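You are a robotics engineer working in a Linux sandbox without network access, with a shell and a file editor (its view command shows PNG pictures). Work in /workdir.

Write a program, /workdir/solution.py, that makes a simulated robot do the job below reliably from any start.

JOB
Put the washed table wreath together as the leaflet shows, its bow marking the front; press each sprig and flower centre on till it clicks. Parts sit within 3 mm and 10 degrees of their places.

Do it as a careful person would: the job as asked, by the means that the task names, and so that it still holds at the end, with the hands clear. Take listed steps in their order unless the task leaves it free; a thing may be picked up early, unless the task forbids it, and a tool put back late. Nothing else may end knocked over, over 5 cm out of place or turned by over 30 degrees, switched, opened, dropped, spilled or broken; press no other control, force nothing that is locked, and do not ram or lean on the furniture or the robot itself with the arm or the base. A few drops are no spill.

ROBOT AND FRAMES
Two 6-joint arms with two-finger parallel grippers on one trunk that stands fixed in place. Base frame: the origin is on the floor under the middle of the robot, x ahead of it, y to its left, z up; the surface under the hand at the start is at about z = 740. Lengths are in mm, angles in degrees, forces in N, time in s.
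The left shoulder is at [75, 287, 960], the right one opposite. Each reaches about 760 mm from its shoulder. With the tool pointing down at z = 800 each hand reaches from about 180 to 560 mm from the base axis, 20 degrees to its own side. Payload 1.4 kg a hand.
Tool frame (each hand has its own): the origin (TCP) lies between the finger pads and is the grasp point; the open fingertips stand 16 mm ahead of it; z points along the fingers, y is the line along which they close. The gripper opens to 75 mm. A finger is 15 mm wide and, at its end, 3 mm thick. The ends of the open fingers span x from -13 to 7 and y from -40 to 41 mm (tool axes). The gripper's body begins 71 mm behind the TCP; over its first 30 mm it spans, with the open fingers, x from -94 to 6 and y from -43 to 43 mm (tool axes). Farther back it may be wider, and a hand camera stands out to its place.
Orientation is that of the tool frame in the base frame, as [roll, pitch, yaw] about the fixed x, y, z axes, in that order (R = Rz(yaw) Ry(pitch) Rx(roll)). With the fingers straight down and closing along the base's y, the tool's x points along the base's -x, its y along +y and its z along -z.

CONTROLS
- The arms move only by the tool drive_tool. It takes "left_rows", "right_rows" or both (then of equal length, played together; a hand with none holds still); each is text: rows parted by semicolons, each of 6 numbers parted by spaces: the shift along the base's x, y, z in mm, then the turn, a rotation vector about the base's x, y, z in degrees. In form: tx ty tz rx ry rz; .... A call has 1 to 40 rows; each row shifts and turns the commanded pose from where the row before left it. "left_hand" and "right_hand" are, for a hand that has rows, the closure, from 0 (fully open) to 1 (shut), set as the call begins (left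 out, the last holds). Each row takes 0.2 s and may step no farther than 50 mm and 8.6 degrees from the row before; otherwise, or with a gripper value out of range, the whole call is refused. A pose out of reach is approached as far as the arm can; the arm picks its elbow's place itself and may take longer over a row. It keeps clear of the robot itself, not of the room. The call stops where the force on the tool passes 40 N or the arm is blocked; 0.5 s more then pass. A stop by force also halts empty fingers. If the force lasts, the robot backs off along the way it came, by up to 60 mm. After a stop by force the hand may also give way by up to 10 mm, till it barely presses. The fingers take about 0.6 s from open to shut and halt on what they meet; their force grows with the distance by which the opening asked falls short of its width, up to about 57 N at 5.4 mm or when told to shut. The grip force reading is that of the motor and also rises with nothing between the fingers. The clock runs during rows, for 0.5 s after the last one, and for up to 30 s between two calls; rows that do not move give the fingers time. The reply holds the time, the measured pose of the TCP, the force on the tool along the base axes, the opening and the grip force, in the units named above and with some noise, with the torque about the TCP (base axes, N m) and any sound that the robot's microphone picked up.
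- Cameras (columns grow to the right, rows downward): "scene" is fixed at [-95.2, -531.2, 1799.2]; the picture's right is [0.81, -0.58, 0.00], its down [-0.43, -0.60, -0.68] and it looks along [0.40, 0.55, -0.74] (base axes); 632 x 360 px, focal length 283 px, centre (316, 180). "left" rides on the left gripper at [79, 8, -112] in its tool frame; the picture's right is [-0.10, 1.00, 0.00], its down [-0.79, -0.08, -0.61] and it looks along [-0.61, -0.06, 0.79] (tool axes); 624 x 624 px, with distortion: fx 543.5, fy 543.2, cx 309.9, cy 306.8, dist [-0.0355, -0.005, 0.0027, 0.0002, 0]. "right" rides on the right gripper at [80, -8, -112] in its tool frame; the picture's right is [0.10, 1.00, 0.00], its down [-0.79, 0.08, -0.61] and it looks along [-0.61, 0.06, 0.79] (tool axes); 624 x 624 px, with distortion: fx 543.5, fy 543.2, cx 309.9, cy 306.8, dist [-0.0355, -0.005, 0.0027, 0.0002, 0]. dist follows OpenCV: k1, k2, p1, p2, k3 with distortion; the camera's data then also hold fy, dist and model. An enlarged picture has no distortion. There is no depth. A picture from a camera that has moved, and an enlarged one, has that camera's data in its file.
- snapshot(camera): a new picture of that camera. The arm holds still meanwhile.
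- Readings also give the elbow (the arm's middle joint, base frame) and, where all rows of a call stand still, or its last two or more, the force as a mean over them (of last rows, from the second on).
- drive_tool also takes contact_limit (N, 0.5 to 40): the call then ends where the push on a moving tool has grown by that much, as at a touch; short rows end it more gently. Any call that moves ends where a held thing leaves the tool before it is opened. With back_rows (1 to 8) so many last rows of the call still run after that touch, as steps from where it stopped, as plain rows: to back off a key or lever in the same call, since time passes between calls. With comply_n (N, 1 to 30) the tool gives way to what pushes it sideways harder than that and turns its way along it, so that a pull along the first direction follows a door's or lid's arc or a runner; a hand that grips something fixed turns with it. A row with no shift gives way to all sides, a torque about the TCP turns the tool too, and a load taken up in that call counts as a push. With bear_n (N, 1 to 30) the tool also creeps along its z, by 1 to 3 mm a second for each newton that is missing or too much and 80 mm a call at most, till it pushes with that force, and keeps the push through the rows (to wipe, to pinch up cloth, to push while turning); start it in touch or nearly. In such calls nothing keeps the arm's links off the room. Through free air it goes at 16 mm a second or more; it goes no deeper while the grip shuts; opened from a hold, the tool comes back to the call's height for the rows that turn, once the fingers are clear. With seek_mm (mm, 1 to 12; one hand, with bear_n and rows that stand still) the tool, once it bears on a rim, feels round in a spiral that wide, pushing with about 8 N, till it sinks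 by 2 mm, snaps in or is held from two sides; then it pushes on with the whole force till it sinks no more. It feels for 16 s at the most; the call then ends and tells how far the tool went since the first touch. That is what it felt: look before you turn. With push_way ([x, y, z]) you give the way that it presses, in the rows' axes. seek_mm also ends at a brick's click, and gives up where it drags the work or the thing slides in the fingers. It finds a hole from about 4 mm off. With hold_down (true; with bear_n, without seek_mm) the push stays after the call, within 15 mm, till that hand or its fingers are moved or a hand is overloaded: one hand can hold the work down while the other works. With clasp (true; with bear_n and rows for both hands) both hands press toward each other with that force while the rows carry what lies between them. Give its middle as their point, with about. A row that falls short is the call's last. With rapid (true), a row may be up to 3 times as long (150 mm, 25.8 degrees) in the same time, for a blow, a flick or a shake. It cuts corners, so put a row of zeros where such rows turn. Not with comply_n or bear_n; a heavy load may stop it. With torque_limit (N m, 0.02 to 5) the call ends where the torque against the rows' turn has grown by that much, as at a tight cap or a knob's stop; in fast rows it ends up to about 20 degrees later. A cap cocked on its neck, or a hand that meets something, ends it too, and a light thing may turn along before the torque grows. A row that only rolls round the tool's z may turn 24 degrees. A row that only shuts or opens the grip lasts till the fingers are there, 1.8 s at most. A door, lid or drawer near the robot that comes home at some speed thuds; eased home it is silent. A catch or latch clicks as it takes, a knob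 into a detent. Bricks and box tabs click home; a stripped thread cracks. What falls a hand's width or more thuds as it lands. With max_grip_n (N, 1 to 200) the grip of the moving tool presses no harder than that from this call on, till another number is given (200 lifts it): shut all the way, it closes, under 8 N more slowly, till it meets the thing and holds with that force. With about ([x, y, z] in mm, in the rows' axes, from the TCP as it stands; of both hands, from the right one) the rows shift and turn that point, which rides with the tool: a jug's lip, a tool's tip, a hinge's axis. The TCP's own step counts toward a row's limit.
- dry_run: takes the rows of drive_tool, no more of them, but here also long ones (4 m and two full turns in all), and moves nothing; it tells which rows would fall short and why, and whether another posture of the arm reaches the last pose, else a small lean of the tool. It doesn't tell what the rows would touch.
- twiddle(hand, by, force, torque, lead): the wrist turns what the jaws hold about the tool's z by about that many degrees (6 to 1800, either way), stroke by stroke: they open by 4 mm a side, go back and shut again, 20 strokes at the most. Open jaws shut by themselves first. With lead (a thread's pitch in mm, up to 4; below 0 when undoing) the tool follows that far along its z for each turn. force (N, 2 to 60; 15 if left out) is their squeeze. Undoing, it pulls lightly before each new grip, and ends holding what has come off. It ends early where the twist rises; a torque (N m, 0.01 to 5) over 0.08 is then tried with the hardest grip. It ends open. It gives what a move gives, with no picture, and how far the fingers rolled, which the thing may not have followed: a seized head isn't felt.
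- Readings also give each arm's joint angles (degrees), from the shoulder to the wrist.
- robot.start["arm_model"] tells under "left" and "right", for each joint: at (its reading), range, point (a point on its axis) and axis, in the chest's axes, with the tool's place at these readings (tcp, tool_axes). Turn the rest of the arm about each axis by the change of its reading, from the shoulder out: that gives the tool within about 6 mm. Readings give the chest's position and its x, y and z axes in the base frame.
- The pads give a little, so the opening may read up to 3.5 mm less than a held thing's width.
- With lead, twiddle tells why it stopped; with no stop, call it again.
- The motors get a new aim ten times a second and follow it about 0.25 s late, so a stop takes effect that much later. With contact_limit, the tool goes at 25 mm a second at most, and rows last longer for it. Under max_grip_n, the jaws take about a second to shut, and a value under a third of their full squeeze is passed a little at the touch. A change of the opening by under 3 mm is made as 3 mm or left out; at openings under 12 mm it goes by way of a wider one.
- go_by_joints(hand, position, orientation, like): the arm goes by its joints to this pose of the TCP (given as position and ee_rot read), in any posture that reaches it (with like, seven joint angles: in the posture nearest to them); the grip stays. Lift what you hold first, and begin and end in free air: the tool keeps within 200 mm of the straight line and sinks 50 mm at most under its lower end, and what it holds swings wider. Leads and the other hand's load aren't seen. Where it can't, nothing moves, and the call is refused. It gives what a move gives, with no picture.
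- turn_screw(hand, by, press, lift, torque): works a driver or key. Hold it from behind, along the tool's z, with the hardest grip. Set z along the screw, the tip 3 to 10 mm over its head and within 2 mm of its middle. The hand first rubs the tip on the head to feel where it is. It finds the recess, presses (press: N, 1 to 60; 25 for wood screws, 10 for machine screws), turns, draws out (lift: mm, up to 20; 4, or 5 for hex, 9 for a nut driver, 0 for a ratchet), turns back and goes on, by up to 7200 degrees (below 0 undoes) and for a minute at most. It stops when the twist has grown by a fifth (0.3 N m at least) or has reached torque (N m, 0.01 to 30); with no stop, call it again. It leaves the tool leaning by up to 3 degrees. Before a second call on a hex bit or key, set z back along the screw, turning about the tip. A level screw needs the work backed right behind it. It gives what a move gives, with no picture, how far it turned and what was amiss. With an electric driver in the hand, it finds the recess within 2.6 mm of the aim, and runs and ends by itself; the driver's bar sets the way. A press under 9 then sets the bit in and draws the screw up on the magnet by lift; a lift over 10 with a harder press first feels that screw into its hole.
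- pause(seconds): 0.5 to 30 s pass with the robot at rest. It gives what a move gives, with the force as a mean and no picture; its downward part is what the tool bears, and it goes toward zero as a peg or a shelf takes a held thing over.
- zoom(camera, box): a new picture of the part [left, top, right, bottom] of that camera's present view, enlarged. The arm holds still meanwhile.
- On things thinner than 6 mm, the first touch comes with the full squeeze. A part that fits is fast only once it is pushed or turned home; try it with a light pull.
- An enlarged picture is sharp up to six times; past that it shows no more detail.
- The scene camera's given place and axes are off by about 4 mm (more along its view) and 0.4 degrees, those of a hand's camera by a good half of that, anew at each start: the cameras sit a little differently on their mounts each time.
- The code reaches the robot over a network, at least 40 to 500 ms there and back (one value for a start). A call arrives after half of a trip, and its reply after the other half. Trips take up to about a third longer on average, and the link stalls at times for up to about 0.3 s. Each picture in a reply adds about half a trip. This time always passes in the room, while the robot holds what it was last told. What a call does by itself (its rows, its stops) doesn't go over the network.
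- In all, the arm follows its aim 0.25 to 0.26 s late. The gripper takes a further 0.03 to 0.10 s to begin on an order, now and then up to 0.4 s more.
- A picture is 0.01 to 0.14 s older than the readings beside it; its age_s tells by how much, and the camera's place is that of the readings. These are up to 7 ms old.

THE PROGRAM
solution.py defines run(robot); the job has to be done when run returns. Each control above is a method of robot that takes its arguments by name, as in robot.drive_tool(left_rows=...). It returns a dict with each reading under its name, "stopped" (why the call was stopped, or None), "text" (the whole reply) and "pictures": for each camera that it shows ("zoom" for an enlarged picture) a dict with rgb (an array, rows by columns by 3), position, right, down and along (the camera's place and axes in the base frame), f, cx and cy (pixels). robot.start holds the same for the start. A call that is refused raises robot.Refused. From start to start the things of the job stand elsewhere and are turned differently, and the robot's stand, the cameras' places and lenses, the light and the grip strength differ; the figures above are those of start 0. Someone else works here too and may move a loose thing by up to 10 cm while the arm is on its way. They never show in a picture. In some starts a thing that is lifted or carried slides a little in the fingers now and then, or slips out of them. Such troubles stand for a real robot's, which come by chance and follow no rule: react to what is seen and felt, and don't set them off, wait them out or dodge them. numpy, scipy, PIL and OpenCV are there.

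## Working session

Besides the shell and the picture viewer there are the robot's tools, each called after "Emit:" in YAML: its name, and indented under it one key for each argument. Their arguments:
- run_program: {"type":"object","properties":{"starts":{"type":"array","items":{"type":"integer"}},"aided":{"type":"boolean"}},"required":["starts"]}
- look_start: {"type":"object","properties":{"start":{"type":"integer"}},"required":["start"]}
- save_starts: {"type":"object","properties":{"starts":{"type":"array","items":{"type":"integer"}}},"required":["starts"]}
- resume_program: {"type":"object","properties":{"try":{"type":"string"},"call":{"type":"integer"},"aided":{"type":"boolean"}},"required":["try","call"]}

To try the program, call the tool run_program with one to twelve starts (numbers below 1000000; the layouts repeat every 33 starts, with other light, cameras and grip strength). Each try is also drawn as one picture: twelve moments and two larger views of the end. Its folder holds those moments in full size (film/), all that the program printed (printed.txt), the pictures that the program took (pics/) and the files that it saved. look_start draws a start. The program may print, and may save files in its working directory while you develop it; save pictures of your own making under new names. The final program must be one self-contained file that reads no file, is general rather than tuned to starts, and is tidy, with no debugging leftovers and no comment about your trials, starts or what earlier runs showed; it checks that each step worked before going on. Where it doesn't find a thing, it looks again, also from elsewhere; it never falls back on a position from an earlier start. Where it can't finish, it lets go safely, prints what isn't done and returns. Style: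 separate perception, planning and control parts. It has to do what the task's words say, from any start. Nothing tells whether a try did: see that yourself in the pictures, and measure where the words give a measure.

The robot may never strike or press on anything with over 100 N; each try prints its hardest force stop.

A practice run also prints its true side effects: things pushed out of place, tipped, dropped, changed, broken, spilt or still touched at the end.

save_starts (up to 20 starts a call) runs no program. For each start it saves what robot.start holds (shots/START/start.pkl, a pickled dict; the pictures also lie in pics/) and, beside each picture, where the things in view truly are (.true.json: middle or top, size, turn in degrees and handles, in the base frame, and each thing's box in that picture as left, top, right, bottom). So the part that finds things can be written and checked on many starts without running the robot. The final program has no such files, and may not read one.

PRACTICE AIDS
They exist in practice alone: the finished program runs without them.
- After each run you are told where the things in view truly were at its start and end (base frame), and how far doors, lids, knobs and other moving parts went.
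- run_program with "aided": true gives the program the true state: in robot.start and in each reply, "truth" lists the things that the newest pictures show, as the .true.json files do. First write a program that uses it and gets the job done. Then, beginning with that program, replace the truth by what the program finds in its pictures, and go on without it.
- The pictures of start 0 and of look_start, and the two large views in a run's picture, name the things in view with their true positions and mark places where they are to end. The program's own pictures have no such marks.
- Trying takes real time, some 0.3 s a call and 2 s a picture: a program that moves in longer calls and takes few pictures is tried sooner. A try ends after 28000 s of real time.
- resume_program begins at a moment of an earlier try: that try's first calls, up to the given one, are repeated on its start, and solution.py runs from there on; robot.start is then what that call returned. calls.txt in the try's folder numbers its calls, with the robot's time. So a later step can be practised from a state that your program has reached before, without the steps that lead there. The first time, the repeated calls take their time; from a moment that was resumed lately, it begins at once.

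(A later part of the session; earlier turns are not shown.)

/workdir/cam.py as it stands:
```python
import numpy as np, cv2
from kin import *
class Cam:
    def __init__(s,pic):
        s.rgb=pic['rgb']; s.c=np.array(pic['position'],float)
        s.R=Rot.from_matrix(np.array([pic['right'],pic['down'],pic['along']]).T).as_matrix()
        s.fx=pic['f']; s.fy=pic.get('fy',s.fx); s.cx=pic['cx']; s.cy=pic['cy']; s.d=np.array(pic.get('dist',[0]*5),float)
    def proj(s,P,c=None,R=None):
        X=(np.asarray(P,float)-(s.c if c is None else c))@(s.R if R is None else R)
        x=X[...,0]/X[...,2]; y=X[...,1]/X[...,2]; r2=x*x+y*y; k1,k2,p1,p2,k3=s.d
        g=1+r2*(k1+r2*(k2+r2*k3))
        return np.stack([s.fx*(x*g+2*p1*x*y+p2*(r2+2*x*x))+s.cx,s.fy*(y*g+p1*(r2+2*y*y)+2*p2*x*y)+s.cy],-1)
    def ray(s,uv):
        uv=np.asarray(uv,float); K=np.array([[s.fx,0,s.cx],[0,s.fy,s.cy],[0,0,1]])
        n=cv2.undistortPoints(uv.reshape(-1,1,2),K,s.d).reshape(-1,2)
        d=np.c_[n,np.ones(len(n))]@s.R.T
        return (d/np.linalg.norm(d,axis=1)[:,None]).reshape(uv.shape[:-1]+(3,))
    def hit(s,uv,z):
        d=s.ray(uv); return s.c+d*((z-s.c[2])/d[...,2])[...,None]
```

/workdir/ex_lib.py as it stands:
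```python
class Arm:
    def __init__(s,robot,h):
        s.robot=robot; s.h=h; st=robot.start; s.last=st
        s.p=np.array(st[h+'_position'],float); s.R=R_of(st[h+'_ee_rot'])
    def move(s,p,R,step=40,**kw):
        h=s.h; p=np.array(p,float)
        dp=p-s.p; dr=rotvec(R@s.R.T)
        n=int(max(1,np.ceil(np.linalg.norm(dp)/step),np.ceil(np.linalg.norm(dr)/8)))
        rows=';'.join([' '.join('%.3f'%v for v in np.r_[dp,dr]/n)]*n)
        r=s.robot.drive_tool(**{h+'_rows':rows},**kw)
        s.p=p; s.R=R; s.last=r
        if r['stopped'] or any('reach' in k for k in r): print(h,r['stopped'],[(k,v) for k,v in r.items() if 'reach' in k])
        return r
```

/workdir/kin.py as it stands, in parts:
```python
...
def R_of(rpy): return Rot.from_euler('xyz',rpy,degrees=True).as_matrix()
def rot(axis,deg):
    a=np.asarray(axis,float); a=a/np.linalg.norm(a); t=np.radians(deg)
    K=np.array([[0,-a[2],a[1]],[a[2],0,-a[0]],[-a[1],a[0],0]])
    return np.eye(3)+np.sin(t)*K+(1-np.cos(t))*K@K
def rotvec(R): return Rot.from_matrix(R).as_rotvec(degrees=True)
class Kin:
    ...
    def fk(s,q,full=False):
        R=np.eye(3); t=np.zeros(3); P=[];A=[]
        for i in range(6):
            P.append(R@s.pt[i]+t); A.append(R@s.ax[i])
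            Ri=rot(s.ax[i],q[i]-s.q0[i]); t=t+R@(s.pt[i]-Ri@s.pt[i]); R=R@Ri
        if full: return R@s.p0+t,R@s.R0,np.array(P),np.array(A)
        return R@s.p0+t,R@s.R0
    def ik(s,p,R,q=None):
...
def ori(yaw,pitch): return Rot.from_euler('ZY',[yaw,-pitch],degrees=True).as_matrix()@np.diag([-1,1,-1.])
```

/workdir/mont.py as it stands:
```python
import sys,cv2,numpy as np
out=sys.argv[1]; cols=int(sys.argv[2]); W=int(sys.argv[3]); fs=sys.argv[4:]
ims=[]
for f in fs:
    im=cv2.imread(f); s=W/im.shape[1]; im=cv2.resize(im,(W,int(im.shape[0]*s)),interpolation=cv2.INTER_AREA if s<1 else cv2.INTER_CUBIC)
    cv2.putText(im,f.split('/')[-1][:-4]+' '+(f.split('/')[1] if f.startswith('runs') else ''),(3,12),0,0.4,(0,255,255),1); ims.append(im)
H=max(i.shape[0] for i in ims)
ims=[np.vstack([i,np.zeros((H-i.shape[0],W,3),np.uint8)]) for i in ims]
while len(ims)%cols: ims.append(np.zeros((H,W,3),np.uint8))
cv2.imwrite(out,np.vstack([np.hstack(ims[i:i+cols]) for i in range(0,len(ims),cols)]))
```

View /tmp/b.png

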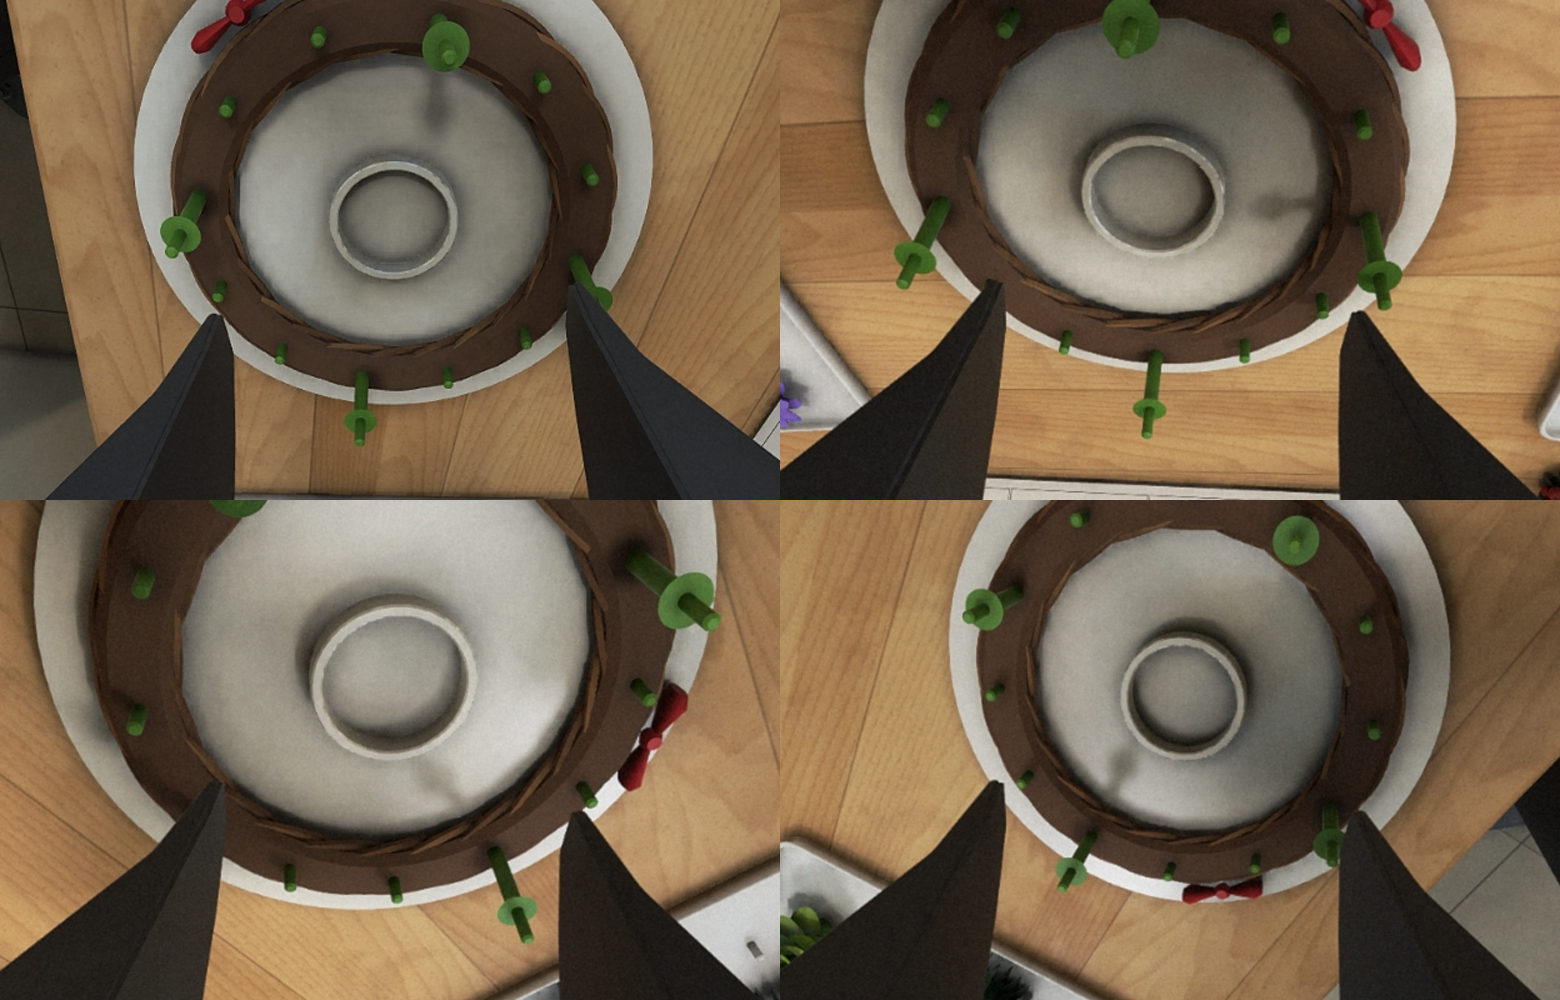

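```bash
cd /workdir; cat > ringfit.py <<'E'
from cam import *
from scipy.optimize import least_squares
from scipy.ndimage import map_coordinates
G0=np.array([88.,762,773,802,804,818,3.0,3.5,9.5,3.0])
def cyls(g):
    Rp,z0,z1,zf0,zf1,zt,rp,rs,rf,rt=g; out=[]
    for k in range(12):
        a=np.radians(15+30*k); x,y=Rp*np.cos(a),Rp*np.sin(a)
        if k%3==1: out+=[(x,y,z0,zf0,rs),(x,y,zf0,zf1,rf),(x,y,zf1,zt,rt)]
        else: out.append((x,y,z0,z1,rp))
    return np.array(out)
def pts(C,spec):
    c=C[spec[:,0].astype(int)]
    return np.c_[c[:,0]+c[:,4]*np.cos(spec[:,1]),c[:,1]+c[:,4]*np.sin(spec[:,1]),c[:,2]+(c[:,3]-c[:,2])*spec[:,2]]
def outline(cam,c,R,C):
    spec=[];N=[];hulls=[]
    th=np.linspace(0,2*np.pi,24,endpoint=False)
    for i,(x,y,z0,z1,r) in enumerate(C):
        a=np.arctan2(c[1]-y,c[0]-x); d=np.hypot(c[1]-y,c[0]-x); w=np.arccos(min(1,r/d))
        s=[]
        n=int((z1-z0)/2.5)
        if d>r*3:
            for sg in(-1,1): s+=[(i,a+sg*w,(j+.5)/n) for j in range(n)]
        m=int(r*2)+1
        s+=[(i,a+w+(2*np.pi-2*w)*(j+.5)/m,1) for j in range(m)]
        s+=[(i,a-w+2*w*(j+.5)/m,0) for j in range(m)]
        s=np.array(s); P=pts(C,s); side=(s[:,2]>0)&(s[:,2]<1)
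        T=np.where(side[:,None],[0,0,1.],np.c_[-np.sin(s[:,1]),np.cos(s[:,1]),0*s[:,1]])
        u=cam.proj(P,c,R); t=cam.proj(P+.1*T,c,R)-u; nn=np.c_[t[:,1],-t[:,0]]; nn/=np.linalg.norm(nn,axis=1)[:,None]
        o=cam.proj(P+.1*np.c_[np.cos(s[:,1]),np.sin(s[:,1]),0*s[:,1]],c,R)-u
        nn*=np.sign((nn*o).sum(1))[:,None]
        spec.append(s);N.append(nn)
        hulls.append(cv2.convexHull(cam.proj(np.r_[np.c_[x+r*np.cos(th),y+r*np.sin(th),0*th+z0],np.c_[x+r*np.cos(th),y+r*np.sin(th),0*th+z1]],c,R).astype(np.float32)))
    spec=np.vstack(spec);N=np.vstack(N); u=cam.proj(pts(C,spec),c,R)
    m=np.zeros(cam.rgb.shape[:2],np.uint8)
    for h in hulls: cv2.fillConvexPoly(m,np.round(h*16).astype(np.int32),1,shift=4)
    ok=(u>8).all(1)&(u<np.array(m.shape[::-1])-9).all(1)
    o=np.clip(np.round(u+3*N).astype(int),0,np.array(m.shape[::-1])-1); ok&=m[o[:,1],o[:,0]]==0
    return spec[ok],N[ok],u[ok]
def green(rgb):
    f=rgb.astype(np.float32); return f[...,1]-f[...,0], ((f[...,1]>1.15*f[...,0]+3)&(f[...,1]>1.3*f[...,2]+3))
def search(f,mask,u,N,w):
    s=np.arange(-w-2,w+2.01,.5); P=u[:,None]+s[None,:,None]*N[:,None]
    v=map_coordinates(f,[P[...,1],P[...,0]],order=1,mode='nearest'); mk=map_coordinates(mask.astype(np.float32),[P[...,1],P[...,0]],order=1,mode='nearest')
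    g=(v[:,:-4]-v[:,4:]); inside=np.maximum(mk[:,:-4],np.c_[mk[:,:2],mk[:,:-6]])>.5
    g=g*inside; ss=s[2:-2]; j=np.clip((g*np.exp(-.5*(ss/(1.2*w))**2)).argmax(1),1,len(ss)-2); i=np.arange(len(u))
    gg=(v[:,:-4]-v[:,4:]); a,b,c=gg[i,j-1],gg[i,j],gg[i,j+1]; den=a-2*b+c
    off=np.clip(np.where(den<-1e-6,.5*(a-c)/np.minimum(den,-1e-6),0),-1,1)*.5
    return u+(ss[j]+off)[:,None]*N, g[i,j]>6
def upd(c,R,x): return c+x[:3],Rot.from_rotvec(x[3:6]/200).as_matrix()@R
def coarse(cam,c,R,C,mask):
    P=np.c_[C[:,:2],(C[:,2]+C[:,3])/2]; dt=cv2.distanceTransform((~mask).astype(np.uint8),cv2.DIST_L2,3)
    best=None
    for roll in np.arange(-8,8.1,2):
      for sc in (-12,0,12):
        R2=R@rot([0,0,1],roll); c2=c+sc*R[:,2]; u=cam.proj(P,c2,R2)
        sh=np.stack(np.meshgrid(np.arange(-70,71,3),np.arange(-70,71,3)),-1).reshape(-1,2)
        U=np.round(u[None]+sh[:,None]).astype(int); ins=((U>=0)&(U<624)).all(-1); U=np.clip(U,0,623)
        cost=np.where(ins,np.minimum(dt[U[...,1],U[...,0]],12),10).sum(1); j=cost.argmin()
        if best is None or cost[j]<best[0]: best=(cost[j],c2,R2,u+sh[j])
    _,c,R,u=best
    x=least_squares(lambda x:np.r_[(cam.proj(P,*upd(c,R,x))-u).ravel(),x[:3]],np.zeros(6)).x
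    return upd(c,R,x)
def fit(cam,c,R,g,ws=(10,6,4,3,2.5)):
    f,mask=green(cv2.GaussianBlur(cam.rgb,(0,0),.7)); C=cyls(g)
    if ws[0]>5: c,R=coarse(cam,c,R,C,mask)
    for w in ws:
        spec,N,u=outline(cam,c,R,C); e,ok=search(f,mask,u,N,w); spec,N,e=spec[ok],N[ok],e[ok]; P=pts(C,spec)
        s=least_squares(lambda x:((cam.proj(P,*upd(c,R,x))-e)*N).sum(1),np.zeros(6),loss='cauchy',f_scale=w/4)
        c,R=upd(c,R,s.x)
    return c,R,(spec,N,e),np.median(np.abs(s.fun))
E
cat > /tmp/t.py <<'E'
import pickle,sys; sys.path.insert(0,'/workdir')
from ringfit import *
np.set_printoptions(precision=2,suppress=True,linewidth=200)
V=[]
for s in (0,1,7):
    st,log=pickle.load(open(f'runs/005_start{s}/log.pkl','rb'))
    t=[t for t in st['truth'] if 'ring' in t['name']][0]; o=np.r_[t['centre'][:2],0]; Q=rot([0,0,1],t['yaw']-90)
    for r in log:
        cam=Cam(r['pictures'][r['hand']]); V.append(dict(s=s,h=r['hand'],cam=cam,o=o,Q=Q,c=Q.T@(cam.c-o),R=Q.T@cam.R,q=r['qcmd']))
g=G0.copy()
for it in range(4):
    for v in V:
        v['c2'],v['R2'],v['m'],v['e']=fit(v['cam'],v['c'],v['R'],g) if it<3 else fit(v['cam'],v['c2'],v['R2'],g,(2.5,2))
    good=[v for v in V if v['e']<np.percentile([v['e'] for v in V],60)][:40]
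    def res(x):
        C=cyls(x[:10]); out=[]
        for i,v in enumerate(good):
            sp,N,e=v['m']; out.append(((v['cam'].proj(pts(C,sp),*upd(v['c2'],v['R2'],x[10+6*i:16+6*i]))-e)*N).sum(1))
        return np.r_[np.concatenate(out),(x[5]-818)*100,(x[0]-g[0])*100]
    from scipy.sparse import lil_matrix
    n=[len(v['m'][0]) for v in good]; S=lil_matrix((sum(n)+2,10+6*len(good)),dtype=int); S[:,:10]=1
    for i in range(len(good)): S[sum(n[:i]):sum(n[:i+1]),10+6*i:16+6*i]=1
    s=least_squares(res,np.r_[g,np.zeros(6*len(good))],jac_sparsity=S,loss='soft_l1',f_scale=.5,max_nfev=30,x_scale='jac'); g=s.x[:10]
    print(g,np.median([v['e'] for v in V]),np.mean([np.linalg.norm(v['c2']-[0,0,765])/np.linalg.norm(v['c']-[0,0,765]) for v in good]))
for v in V[:56]: print(v['s'],v['h'][0],v['Q']@(v['c2']-v['c']),v['Q']@rotvec(v['R2']@v['R'].T),round(v['e'],2),len(v['m'][0]))
pickle.dump((g,V),open('/tmp/V.pkl','wb'))
E
time python3 /tmp/t.py
```

```text
[ 88.   764.92 776.65 801.4  803.43 818.     2.38   3.4    7.94   2.25] 0.816546609995451 0.9919543120900951
[ 88.   767.08 778.86 802.75 803.09 818.     2.37   3.39   7.91   2.28] 0.3729631334264996 0.9975855591591213
[ 88.   767.18 778.98 802.94 802.97 818.     2.38   3.39   7.99   2.34] 0.2522840881581877 1.0018025952099705
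[ 88.   767.17 778.98 802.92 802.96 818.     2.38   3.4    7.99   2.34] 0.24898527599671824 1.0022199746030993
0 l [ 4.8   4.57 -3.31] [ 1.25  1.   -0.12] 0.14 275
0 l [ 3.24  2.58 -1.96] [ 1.22  0.94 -0.43] 0.15 331
0 l [ 2.05  2.46 -2.43] [ 1.21  0.98 -0.39] 0.13 401
0 l [ 2.18  4.06 -0.8 ] [ 1.05  0.99 -0.13] 0.12 382
0 l [1.74 1.54 1.29] [ 0.99  0.81 -0.37] 0.13 347
0 l [0.47 0.85 1.33] [ 0.78  1.   -0.31] 0.14 404
0 l [ 2.8   4.72 -0.5 ] [ 1.48  0.78 -0.19] 0.17 389
0 l [1.79 3.12 0.09] [ 1.41  0.73 -0.42] 0.18 344
0 l [0.91 0.82 0.77] [ 1.12  0.86 -0.36] 0.15 396
0 l [0.81 0.12 0.09] [ 1.11  0.85 -0.3 ] 0.16 403
0 l [ 2.5   2.69 -1.24] [ 1.31  0.83 -0.11] 0.21 322
0 l [ 1.6  -0.41 -0.31] [ 1.17  0.73 -0.28] 0.17 305
0 l [ 2.23 -1.02 -1.33] [ 1.11  0.81 -0.29] 0.16 272
0 l [ 4.63  2.46 -3.91] [ 1.55  0.79 -0.09] 0.18 338
0 r [-9.41  1.5  -1.82] [ 0.07 -1.61  1.66] 0.2 379
0 r [-8.3   0.86 -2.51] [-0.14 -1.91  1.48] 0.19 401
0 r [-7.88  0.05 -4.94] [-0.45 -2.9   1.67] 0.16 267
0 r [-5.75 -0.56 -3.43] [ 0.12 -1.72  1.69] 0.22 343
0 r [-3.8  -0.1  -2.56] [-0.17 -1.93  1.44] 0.21 396
0 r [-2.16  0.16 -3.23] [-0.6  -2.95  1.48] 0.22 382
0 r [-1.12  0.02 -3.  ] [-0.23 -2.73  1.53] 0.19 366
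0 r [-0.56  0.85 -3.63] [ 0.09 -2.54  1.64] 0.23 227
0 r [ 1.12  2.67 -0.09] [-0.31 -2.69  1.39] 0.22 318
0 r [-1.17  4.57 -0.84] [ 0.19 -1.92  1.62] 0.21 256
0 r [0.69 6.61 0.85] [ 0.1  -2.76  1.89] 0.2 325
0 r [-1.41  8.79  2.08] [ 0.05 -2.02  1.72] 0.22 295
0 r [0.85 8.1  6.72] [-0.31 -3.12  1.57] 0.25 351
0 r [-1.72  9.73  4.93] [ 0.21 -2.56  1.72] 0.22 257
1 l [-8.18  5.2   4.48] [-1.12 -1.55  2.73] 0.26 275
1 l [-9.18  1.47  3.88] [-0.78 -1.81  2.46] 0.27 312
1 l [-8.45  2.5   3.67] [-0.42 -1.18  2.56] 0.25 362
1 l [-9.09  0.57  2.47] [-0.51 -1.66  2.74] 0.26 384
1 l [-9.01  0.81  1.41] [-0.78 -1.17  2.56] 0.26 365
1 l [-9.06 -1.03 -0.06] [-0.85 -1.32  2.64] 0.26 356
1 l [-8.69 -4.02  0.92] [ 0.69 -1.6   2.25] 0.27 392
1 l [-7.27 -3.99  1.02] [ 0.88 -1.06  2.11] 0.25 389
1 l [-8.53 -6.81 -5.77] [-1.7  -2.36  2.33] 0.26 370
1 l [-7.29 -6.69 -1.75] [-0.58 -1.63  2.41] 0.25 317
1 l [-6.76 -7.13 -1.4 ] [ 0.47 -1.59  2.34] 0.31 318
1 l [-5.8  -6.54 -0.18] [ 0.57 -1.07  2.22] 0.29 267
1 l [-3.42 -6.83 -0.41] [-1.   -1.83  2.52] 0.28 303
1 l [-3.48 -8.04 -0.79] [-0.52 -2.27  2.37] 0.33 242
1 r [3.66 3.41 3.89] [-1.    0.73 -2.76] 0.24 254
1 r [2.29 7.06 4.25] [-1.82  0.66 -2.21] 0.24 270
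1 r [2.46 6.14 0.4 ] [-1.22 -0.95 -2.34] 0.24 335
1 r [-0.17  4.22  0.13] [-0.76 -0.68 -2.41] 0.29 393
1 r [-4.47  4.79  4.18] [-0.8   0.84 -2.48] 0.37 360
1 r [-5.22  5.02  6.34] [-1.37  0.59 -2.39] 0.29 323
1 r [-4.76  1.86  6.78] [-1.49  0.35 -2.6 ] 0.34 219
1 r [-7.51 -0.81  4.42] [-0.87  0.61 -2.62] 0.34 272
1 r [-5.12 -0.08  8.29] [-1.68  0.23 -2.08] 0.25 220
1 r [-6.23 -3.53  4.67] [-0.86 -0.48 -2.36] 0.29 237
1 r [-5.17 -4.98  6.93] [-1.53  0.75 -2.09] 0.27 231
1 r [-4.48 -7.4   5.55] [-0.96  0.21 -2.52] 0.37 295
1 r [-3.6 -8.2  5.3] [-1.57  0.8  -2.25] 0.28 224
1 r [ -0.56 -10.32   5.34] [-1.55  0.54 -2.51] 0.31 224
real	0m29.175s
user	0m32.568s
sys	0m0.570s
```

```bash
cd /workdir; cat > /tmp/t.py <<'E'
import pickle,sys; sys.path.insert(0,'/workdir')
from ringfit import *
np.set_printoptions(precision=2,suppress=True,linewidth=200)
g,V=pickle.load(open('/tmp/V.pkl','rb'))
for s in (0,1,7):
  st,log=pickle.load(open(f'runs/005_start{s}/log.pkl','rb'))
  for h in('left','right'):
    K=Kin(st,h); c0=Cam(st['pictures'][h]); R0=R_of(st[h+'_ee_rot']); Rc=R0.T@c0.R; tc=R0.T@(c0.c-st[h+'_position'])
    vs=[v for v in V if v['s']==s and v['h']==h]
    for v in vs:
        R=v['cam'].R@Rc.T; v['qr']=K.ik(v['cam'].c-R@tc,R,v['q'])[0]
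    def res(x,model):
        out=[]
        for v in vs:
            dq=x[:6]+(x[15:21]*np.tanh((v['q']-v['qr'])/.1) if model else 0)
            p,R=K.fk(v['qr']+dq); c=p+R@(tc+x[6:9]); Rr=R@Rot.from_rotvec(x[9:12],degrees=True).as_matrix()@Rc
            Q=rot([0,0,1],x[14])@v['Q']; o=v['o']+[x[12],x[13],0]
            cc=Q@v['c2']+o; RR=Q@v['R2']
            out.append(np.r_[(v['o']+[0,0,780]-c)@Rr-(v['o']+[0,0,780]-cc)@RR,rotvec(RR@Rr.T)*2])
        return np.r_[np.concatenate(out),x[:6]*.05,x[6:9]*.2,x[9:12]*1,x[12:15]*1,x[15:]*.05]
    for model in (0,1):
        r=least_squares(res,np.zeros(21),args=(model,)); e=r.fun[:6*len(vs)].reshape(-1,6)
        print(s,h,'dq',r.x[:6],'mount',r.x[6:12],'play',r.x[15:] if model else '','rms',e.std(0)/[1,1,1,2,2,2])
    if s==1:
        x=r.x
        for v in vs:
            Q=rot([0,0,1],x[14])@v['Q']; o=v['o']+[x[12],x[13],0]; cc=Q@v['c2']+o; RR=Q@v['R2']
            R=RR@Rc.T@Rot.from_rotvec(x[9:12],degrees=True).as_matrix().T; p=cc-R@(tc+x[6:9])
            qt=K.ik(p,R,v['qr'])[0]; print('   ',v['qr'],qt-v['qr'],v['q']-v['qr'])
E
time python3 /tmp/t.py
```

```text
0 left dq [-0.54  0.04 -0.07  1.32  0.16 -0.55] mount [ 0.45 -1.56  2.05 -0.04 -0.03  0.14] play  rms [0.61 0.92 0.47 0.1  0.12 0.11]
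0 left dq [-0.67  0.5  -0.46  1.37  0.04 -0.88] mount [ 0.76 -1.51  1.   -0.03 -0.1   0.14] play [-0.19 -0.05 -0.01 -0.05 -0.05  0.02] rms [0.45 0.55 0.3  0.12 0.09 0.06]
0 right dq [ 0.84 -0.2   0.4  -1.72  0.87 -2.17] mount [ 0.13 -1.12 -0.58  0.24 -0.06  0.09] play  rms [0.73 0.67 0.51 0.2  0.07 0.13]
0 right dq [ 0.83 -0.18  0.61 -1.96  0.87 -2.02] mount [ 0.07 -0.83 -1.79  0.25 -0.06  0.07] play [-0.09  0.06  0.05  0.06  0.01  0.07] rms [0.5  0.67 0.44 0.2  0.11 0.09]
1 left dq [ 0.69 -0.77  1.44 -2.16  1.36  2.05] mount [ 2.14  0.67 -2.87 -0.06 -0.02 -0.05] play  rms [0.44 0.66 0.47 0.08 0.13 0.1 ]
1 left dq [ 0.67 -0.62  1.43 -2.28  1.37  2.1 ] mount [ 2.14  0.76 -3.92 -0.05 -0.03 -0.06] play [-0.11  0.   -0.04 -0.01 -0.04 -0.07] rms [0.23 0.49 0.39 0.08 0.13 0.07]
    [ 49.58  18.76 105.79  32.81  95.74 -94.34] [ 0.66 -0.84  1.75 -2.48  1.48  2.16] [ 0.02  0.58 -0.6  -0.33  0.17 -0.31]
    [ 48.74  26.51  87.96  49.43  95.52 -81.52] [ 0.99 -0.72  1.7  -2.44  1.6   2.25] [-0.25  0.63 -0.65  0.33 -0.46  0.45]
    [ 40.05  15.25 110.31  29.12  82.13 -75.48] [ 0.84 -0.57  1.12 -1.93  1.56  2.11] [-0.29 -0.38  0.19 -0.55 -0.35  0.25]
    [ 43.84  21.55  87.92  53.89  90.56 -56.38] [ 0.76 -0.61  1.29 -2.12  1.55  2.29] [ 0.11  0.68 -0.8   0.47  0.23  0.7 ]
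    [ 43.95  14.23 114.21  23.54  88.63 -42.92] [ 0.63 -0.5   1.03 -1.88  1.36  1.92] [ 0.02 -0.8   0.82 -1.06 -0.21  0.48]
    [ 46.21  22.26 101.94  31.98  91.9  -24.26] [ 0.58 -0.51  1.21 -2.09  1.3   2.01] [ 0.1   0.6  -0.36  0.11  0.13  0.42]
    [ 32.5   39.52  62.64  72.28  73.69 -18.37] [ 0.98 -0.88  1.79 -2.46  1.67  2.28] [-0.31  0.99 -1.2   0.84 -0.43  0.25]
    [26.14 30.74 81.05 60.66 65.19 -6.94] [ 0.85 -0.44  0.9  -1.85  1.51  2.07] [-0.33 -0.76  0.38 -0.25 -0.48  0.22]
    [ 62.18  32.37  81.92  56.62 116.73  34.71] [ 0.79 -0.8   2.19 -2.91  1.61  2.27] [ 0.07  0.47 -0.05 -0.17  0.49  0.41]
    [43.75 26.57 97.38 35.71 91.26 38.76] [ 0.8  -0.56  1.43 -2.37  1.47  1.95] [-0.34 -0.93  0.58 -0.64 -0.56  0.3 ]
    [34.19 39.64 72.07 59.4  75.25 43.31] [ 0.86 -0.83  1.79 -2.55  1.62  2.16] [-0.26  0.51 -0.26  0.22 -0.44  0.33]
    [29.35 30.75 90.92 45.22 67.65 53.68] [ 0.79 -0.53  1.16 -2.07  1.46  2.  ] [-0.28 -0.9   0.52 -0.5  -0.68  0.55]
    [48.98 23.14 99.92 37.62 99.23 88.59] [ 0.64 -0.66  1.75 -2.74  1.46  1.93] [ 0.17 -0.69  0.3  -0.13  0.3   0.6 ]
    [ 46.5   40.06  70.59  61.97  96.84 101.04] [ 0.91 -1.02  2.4  -3.06  1.6   2.23] [-0.28  0.91 -0.7   0.41 -0.46  0.53]
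1 right dq [-0.29 -0.36  0.5   0.58  1.07  1.84] mount [ 2.62  1.55 -3.77 -0.09 -0.05 -0.14] play  rms [0.61 0.88 0.68 0.12 0.19 0.13]
1 right dq [-0.12  0.16 -0.04  0.75  1.25  2.16] mount [ 3.21  1.26 -4.64 -0.15 -0.16 -0.12] play [-0.16 -0.09 -0.01 -0.08  0.   -0.04] rms [0.48 0.58 0.37 0.11 0.11 0.05]
    [ 25.18   7.21 126.58  21.14  78.45  89.15] [-0.14 -0.01 -0.04  0.9   1.42  2.16] [ 0.39  0.5   0.2  -0.39 -0.2   0.56]
    [20.15 30.7  87.14 59.18 70.06 68.02] [ 0.3   0.03 -0.17  0.78  1.49  2.51] [-0.18  0.84 -0.91  0.56 -0.31 -0.43]
    [ 43.3   37.91  69.66  73.31 102.    76.22] [-0.15  0.28 -0.25  0.77  1.36  2.33] [ 0.13  0.59 -0.6   0.3   0.17  0.3 ]
    [ 49.75  15.33 103.02  49.99 107.73  67.12] [-0.32  0.11  0.25  0.57  1.28  2.02] [ 0.1  -0.67  0.34 -0.24  0.21 -0.42]
    [ 27.83  -4.71 130.18  27.39  80.35  36.82] [ 0.16  0.2  -0.11  0.91  1.43  2.23] [-0.35 -0.2   0.01 -0.07 -0.64 -0.54]
    [27.12 13.89 97.77 57.09 79.55 16.66] [ 0.26  0.29 -0.43  1.1   1.5   2.44] [-0.26  0.83 -0.94  0.44 -0.06 -0.69]
    [29.29 38.92 75.42 62.6  80.49  2.22] [-0.19  0.27 -0.39  0.98  1.37  2.37] [ 0.15  1.05 -1.24  0.47  0.09 -0.53]
    [ 33.19  17.28 106.86  38.63  86.31  -9.13] [-0.24  0.24 -0.09  0.86  1.2   2.17] [ 0.29 -0.57  0.2  -0.28  0.28 -0.37]
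    [ 28.32  47.83  59.51  75.77  76.88 -30.38] [ 0.15  0.48 -0.87  0.97  1.45  2.36] [-0.2   1.08 -1.37  0.73 -0.42 -0.41]
    [ 46.98  35.08  82.09  59.18 105.04 -27.42] [-0.35  0.15  0.15  0.59  1.25  2.05] [ 0.15 -0.46 -0.41  0.36  0.39  0.11]
    [ 25.9   36.05  72.4   70.73  75.8  -62.87] [ 0.07  0.4  -0.56  0.95  1.29  2.24] [-0.21  1.08 -1.51  1.   -0.34 -0.41]
    [ 39.93  23.68  82.42  66.81  96.62 -64.82] [-0.38  0.28 -0.14  0.82  1.05  2.07] [ 0.24 -0.16 -0.49  0.45  0.35 -0.29]
    [ 30.33  26.68  88.67  57.17  79.87 -90.09] [ 0.06  0.31 -0.39  1.07  1.38  2.24] [-0.2   0.6  -0.36  0.28 -0.2  -0.26]
    [ 36.87  30.06  89.48  54.14  85.83 -98.27] [-0.28  0.4  -0.51  1.18  1.27  2.15] [ 0.27  0.86  0.05 -0.04  0.59 -0.43]
7 left dq [ 0.92 -0.95  1.49 -2.94  0.4   0.46] mount [ 2.77 -0.87 -2.27  0.05 -0.2   0.09] play  rms [0.72 1.01 0.68 0.08 0.13 0.11]
7 left dq [ 1.1  -1.1   1.89 -3.23  0.64  0.93] mount [ 2.48 -0.73 -3.22  0.06 -0.19  0.07] play [-0.08  0.1  -0.04  0.05 -0.   -0.  ] rms [0.5  0.7  0.53 0.13 0.17 0.06]
7 right dq [-0.   -0.26  1.11 -1.74 -1.2  -2.2 ] mount [ 2.5   0.58 -4.32 -0.05 -0.34 -0.07] play  rms [0.81 1.2  0.41 0.22 0.14 0.15]
7 right dq [ 0.02 -0.33  1.39 -1.98 -1.15 -2.16] mount [ 2.41  0.58 -5.17 -0.09 -0.28 -0.07] play [-0.1   0.04 -0.02  0.07  0.04 -0.01] rms [0.51 0.93 0.48 0.2  0.18 0.12]
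real	0m4.966s
user	0m4.996s
sys	0m0.148s
```

```bash
cd /workdir; cat > body.py <<'E'
import pickle
def run(robot):
    st=robot.start
    A={h:Arm(robot,h) for h in('left','right')}
    K={h:Kin(st,h) for h in A}
    log=[]
    def play(h,qs,tag='',**kw):
        a=A[h]; rows=[]
        for q in qs:
            pp,RR=K[h].fk(q); rows.append(np.r_[pp-a.p,rotvec(RR@a.R.T)]); a.p,a.R=pp,RR
        r=robot.drive_tool(**{h+'_rows':';'.join(' '.join('%.3f'%v for v in x) for x in rows)},**kw); a.q=np.array(qs[-1])
        r['qcmd']=a.q; r['hand']=h; r['tag']=tag; log.append(r); a.last=r
        if r['stopped'] or any('reach' in kk for kk in r): print(tag,r['stopped'],[v for k,v in r.items() if 'reach' in k])
        return r
    def goto(h,p,R,tag=''):
        a=A[h]; q,e,m=K[h].ik(np.array(p,float),R,a.q)
        if e>.3 or m<0: print('ik',tag,q,e,m); return
        n=int(np.ceil(np.abs(q-a.q).max()/3.5))
        return play(h,[a.q+(q-a.q)*t for t in np.linspace(0,1,n+1)[1:]],tag)
    for h in A: A[h].q=K[h].q0
    goto('right',[260,-290,980],ori(20,0))
    goto('left',[430,50,880],ori(-30,10))
    q0=A['left'].q.copy()
    for d in list(np.arange(0.25,2.1,.25))+list(np.arange(1.75,-2.1,-.25))+list(np.arange(-1.5,2.1,.5)):
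        play('left',[q0+d*np.array([.5,1,-1,1,1,1])],'hyst')
    play('left',[A['left'].q]*10,'wait')
    # gripper pictures: the right camera looks at the left gripper
    def shot(h,box=None):
        r=robot.zoom(camera=h,box=box) if box else robot.snapshot(camera=h)
        r['state']={k:dict(A[k].last) for k in A}; r['tag']='pic'; r['hand']=h; log.append(r)
    goto('left',[380,80,900],ori(0,0))
    goto('right',[360,-140,930],ori(90,50))
    shot('right'); shot('left')
    shot('scene',[270,130,375,235])
    for c in (.58,1.0):
        play('left',[A['left'].q]*5,'close',left_hand=c); shot('left'); shot('right')
    goto('left',[380,80,900],ori(-90,0)); shot('right')
    play('left',[A['left'].q]*5,'open',left_hand=0); shot('right')
    goto('left',[380,80,900],ori(50,0)); shot('right')
    pickle.dump((st,log),open('log.pkl','wb'))
E
cat kin.py ex_lib.py body.py > solution.py
```

```text
(no output)
```

Emit:
run_program:
  starts: [0]

```text
start 0: the program ran to its end; ended at 71 s after 52 calls; force stops 0; side effects: none; picture: runs/006_start0/film.png
truly, at the start (base frame, mm): wreath ring middle [416.0, 20.0, 779.0], turned -139.0 degrees; plastic flower middle [555.0, -240.0, 758.0], turned -85.0 degrees; plastic flower middle [563.0, -330.0, 758.0], turned -85.0 degrees; plastic flower middle [485.0, -336.0, 758.0], turned -85.0 degrees; plastic flower middle [478.0, -247.0, 758.0], turned -85.0 degrees; battery candle middle [362.0, -246.0, 797.0], turned -85.0 degrees; berry sprig middle [653.0, 287.0, 755.0], turned -1.0 degrees; leaf sprig middle [553.0, 293.0, 774.0], turned -16.0 degrees; berry sprig middle [435.0, 260.0, 759.0], turned 80.0 degrees; leaf sprig middle [484.0, 350.0, 759.0], turned -44.0 degrees; berry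 sprig middle [421.0, 310.0, 759.0], turned -13.0 degrees; leaf sprig middle [262.0, 481.0, 755.0], turned 147.0 degrees; berry sprig middle [340.0, 360.0, 760.0], turned 94.0 degrees; leaf sprig middle [409.0, 377.0, 774.0], turned -43.0 degrees; white drying tray middle [452.0, -294.0, 750.0], turned -85.0 degrees; white drying tray middle [445.0, 335.0, 748.0], turned -90.0 degrees
truly, at the end (base frame, mm): wreath ring middle [416.0, 20.0, 779.0], turned -139.0 degrees; plastic flower middle [555.0, -240.0, 758.0], turned -85.0 degrees; plastic flower middle [563.0, -330.0, 758.0], turned -85.0 degrees; plastic flower middle [485.0, -336.0, 758.0], turned -85.0 degrees; plastic flower middle [478.0, -247.0, 758.0], turned -85.0 degrees; battery candle middle [362.0, -246.0, 797.0], turned -85.0 degrees; berry sprig middle [653.0, 287.0, 755.0], turned -1.0 degrees; leaf sprig middle [553.0, 293.0, 774.0], turned -16.0 degrees; berry sprig middle [435.0, 260.0, 759.0], turned 80.0 degrees; leaf sprig middle [484.0, 350.0, 759.0], turned -44.0 degrees; berry sprig middle [421.0, 310.0, 759.0], turned -13.0 degrees; leaf sprig middle [262.0, 481.0, 755.0], turned 147.0 degrees; berry sprig middle [340.0, 360.0, 760.0], turned 94.0 degrees; leaf sprig middle [409.0, 377.0, 774.0], turned -43.0 degrees; white drying tray middle [452.0, -294.0, 750.0], turned -85.0 degrees; white drying tray middle [445.0, 335.0, 748.0], turned -90.0 degrees
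```

```bash
cd /workdir; cat > /tmp/t.py <<'E'
import pickle,sys; sys.path.insert(0,'/workdir')
from cam import *
np.set_printoptions(precision=2,suppress=True,linewidth=200)
st,log=pickle.load(open('runs/006_start0/log.pkl','rb'))
K=Kin(st,'left'); E=[];T=[]
for r in log:
    if r['tag'] in('hyst','wait'):
        q=K.ik(np.array(r['left_position']),R_of(r['left_ee_rot']),r['qcmd'])[0]
        p,R,P,A=K.fk(q,True); J=np.vstack([np.cross(A,p-P).T/1000,A.T]); tau=J.T@np.r_[r['left_force'],r['left_moment']]
        if not E: q0=q
        E.append(np.radians(r['qcmd']-q)); T.append(tau)
        print(r['time_s'],q-q0,r['qcmd']-q,tau)
E=np.array(E);T=np.array(T)
for j in range(6): print(j,np.polyfit(E[:,j],T[:,j],1))
for r in log:
    if r['tag'] in('close','open'): print(r['left_width'],r['left_grip_force'])
E
python3 /tmp/t.py;  python3 mont.py /tmp/a.png 3 520 $(ls runs/006_start0/pics/*.png | grep -v 000_ | grep -v zoom)
```

```text
7.2 [0. 0. 0. 0. 0. 0.] [-0.05  0.74 -0.24  0.05  0.28 -0.01] [ 0.08  0.06  1.    1.03  0.01 -0.03]
8.2 [ 0.06  0.34 -0.26  0.34  0.31  0.26] [ 0.02  0.65 -0.23 -0.04  0.22 -0.02] [-0.09  1.44  3.36  2.69  0.06 -0.1 ]
9.1 [ 0.12  0.39 -0.2   0.43  0.29  0.22] [ 0.08  0.85 -0.54  0.12  0.49  0.26] [-0.22  0.59  1.63  1.36  0.06 -0.08]
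10.1 [ 0.25  0.43 -0.24  0.47  0.65  0.55] [ 0.08  1.06 -0.75  0.33  0.38  0.19] [ 0.03  0.39  1.25  1.09  0.02 -0.08]
11.0 [ 0.3   1.14 -1.07  1.19  0.79  0.51] [ 0.15  0.6  -0.17 -0.14  0.49  0.48] [-0.15  0.83  1.76  1.35 -0.01 -0.07]
12.0 [ 0.31  1.16 -1.1   1.23  0.96  0.91] [ 0.27  0.83 -0.39  0.08  0.58  0.33] [-0.32  0.81  1.69  1.31  0.08 -0.09]
13.0 [ 0.42  1.76 -1.74  1.77  1.11  0.93] [ 0.28  0.48 -0.   -0.22  0.67  0.55] [-0.37  0.65  1.81  1.52  0.09 -0.1 ]
13.9 [ 0.48  1.69 -1.6   1.66  1.48  1.28] [ 0.35  0.81 -0.39  0.14  0.56  0.45] [-0.09  0.5   1.54  1.35 -0.02 -0.05]
14.9 [ 0.45  1.69 -1.62  1.66  1.37  1.26] [ 0.25  0.55 -0.12 -0.1   0.41  0.23] [-0.36  0.33  1.15  1.02  0.08 -0.11]
15.8 [ 0.4   1.76 -1.55  1.2   1.29  1.21] [0.17 0.23 0.06 0.1  0.24 0.03] [ 0.09 -0.15  0.18  0.29 -0.07  0.05]
16.8 [ 0.33  1.75 -1.32  0.99  1.35  0.94] [ 0.12 -0.01  0.08  0.07 -0.07  0.05] [-0.02 -0.59 -1.34 -1.08  0.03  0.05]
17.8 [ 0.33  1.75 -1.3   0.96  1.35  0.94] [-0.   -0.26  0.31 -0.16 -0.31 -0.2 ] [-0.25 -0.4  -0.77 -0.57  0.1  -0.01]
18.7 [ 0.2   1.79 -1.31  1.1   0.98  0.61] [ 0.   -0.55  0.56 -0.55 -0.2  -0.13] [0.06 0.57 0.57 0.23 0.02 0.01]
19.7 [ 0.1   1.74 -1.34  0.96  0.67  0.42] [-0.03 -0.75  0.85 -0.65 -0.14 -0.18] [ 0.49 -0.29 -1.05 -0.96 -0.14  0.13]
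20.7 [ 0.09  1.73 -1.23  0.83  0.42  0.1 ] [-0.14 -0.99  0.99 -0.78 -0.14 -0.12] [ 0.33 -0.86 -2.03 -1.62 -0.09  0.11]
21.6 [-0.    1.3  -0.15  0.08  0.35  0.21] [-0.17 -0.8   0.16 -0.28 -0.32 -0.47] [ 0.23 -0.53 -1.61 -1.37 -0.07  0.05]
22.6 [-0.12  1.26 -0.09  0.03  0.06 -0.3 ] [-0.17 -1.02  0.35 -0.48 -0.28 -0.21] [ 0.26 -0.47 -0.96 -0.73 -0.09  0.1 ]
23.6 [-0.29  0.87  0.29 -0.57 -0.28 -0.77] [-0.13 -0.88  0.22 -0.13 -0.19  0.01] [ 0.35 -0.55 -2.85 -2.68 -0.09  0.13]
24.6 [-0.31  0.8   0.3  -0.61 -0.17 -0.79] [-0.24 -1.06  0.46 -0.33 -0.55 -0.22] [ 0.41  0.37 -0.54 -0.81 -0.14  0.09]
25.6 [-0.53  0.49  0.61 -0.93 -0.63 -1.21] [-0.14 -1.    0.4  -0.26 -0.34 -0.05] [ 0.4  -0.82 -2.66 -2.29 -0.08  0.05]
26.5 [-0.51  0.29  0.54 -0.77 -0.72 -1.2 ] [-0.29 -1.05  0.72 -0.68 -0.5  -0.32] [ 0.15 -1.1  -3.27 -2.77 -0.04  0.13]
27.5 [-0.74 -0.06  0.88 -1.09 -1.28 -1.62] [-0.18 -0.95  0.62 -0.61 -0.19 -0.15] [ 0.42 -0.81 -2.76 -2.38 -0.11  0.11]
28.5 [-0.75 -0.05  0.92 -1.13 -1.29 -1.63] [-0.3  -1.21  0.84 -0.82 -0.43 -0.39] [ 0.35 -0.95 -2.01 -1.53 -0.09  0.09]
29.4 [-0.99 -0.64  1.74 -1.86 -1.58 -2.26] [-0.19 -0.87  0.27 -0.34 -0.39 -0.01] [-0.01 -0.54 -1.61 -1.35  0.    0.05]
30.4 [-0.86 -0.6   1.81 -1.77 -1.45 -2.03] [-0.06 -0.41 -0.3   0.07 -0.02  0.27] [-0.15  0.18  0.   -0.11  0.05 -0.05]
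31.4 [-0.67 -0.65  1.43 -1.13 -1.07 -1.54] [-0.01  0.14 -0.42 -0.07  0.1   0.28] [-0.18  1.11  1.78  1.17  0.02 -0.08]
32.3 [-0.64 -0.62  1.41 -1.13 -0.92 -1.32] [ 0.22  0.61 -0.9   0.44  0.45  0.56] [-0.31 -0.03  0.55  0.63  0.12 -0.13]
33.3 [-0.51 -0.23  0.46 -0.27 -0.51 -0.6 ] [ 0.34  0.72 -0.45  0.07  0.54  0.34] [-0.33  1.37  2.56  1.83  0.08 -0.12]
34.2 [-0.28  0.35 -0.26  0.39 -0.08 -0.27] [ 0.35  0.64 -0.24 -0.09  0.61  0.5 ] [-0.35  1.27  2.07  1.37  0.05 -0.05]
35.2 [ 0.1   0.97 -0.84  0.94  0.79  0.41] [ 0.22  0.52 -0.15 -0.14  0.24  0.32] [-0.47  0.2   0.29  0.17  0.16 -0.13]
36.1 [ 0.27  0.97 -0.76  0.88  0.98  0.97] [ 0.31  1.02 -0.73  0.43  0.55  0.27] [ 0.09 -0.01  0.99  1.09 -0.01 -0.09]
37.1 [ 0.64  1.86 -1.6   1.73  1.89  1.55] [ 0.19  0.63 -0.39  0.07  0.14  0.19] [-0.65  0.7   1.89  1.6   0.18 -0.12]
39.9 [ 0.66  1.89 -1.67  1.77  1.88  1.48] [ 0.16  0.6  -0.32  0.03  0.15  0.26] [-0.    0.14  1.12  1.14  0.   -0.08]
0 [-62.29   0.03]
1 [37.43  0.11]
2 [-153.49    0.13]
3 [167.22   0.49]
4 [ 7.42 -0.01]
5 [-14.36   0.01]
31.1 0.2
0.0 42.9
74.8 0.1
```

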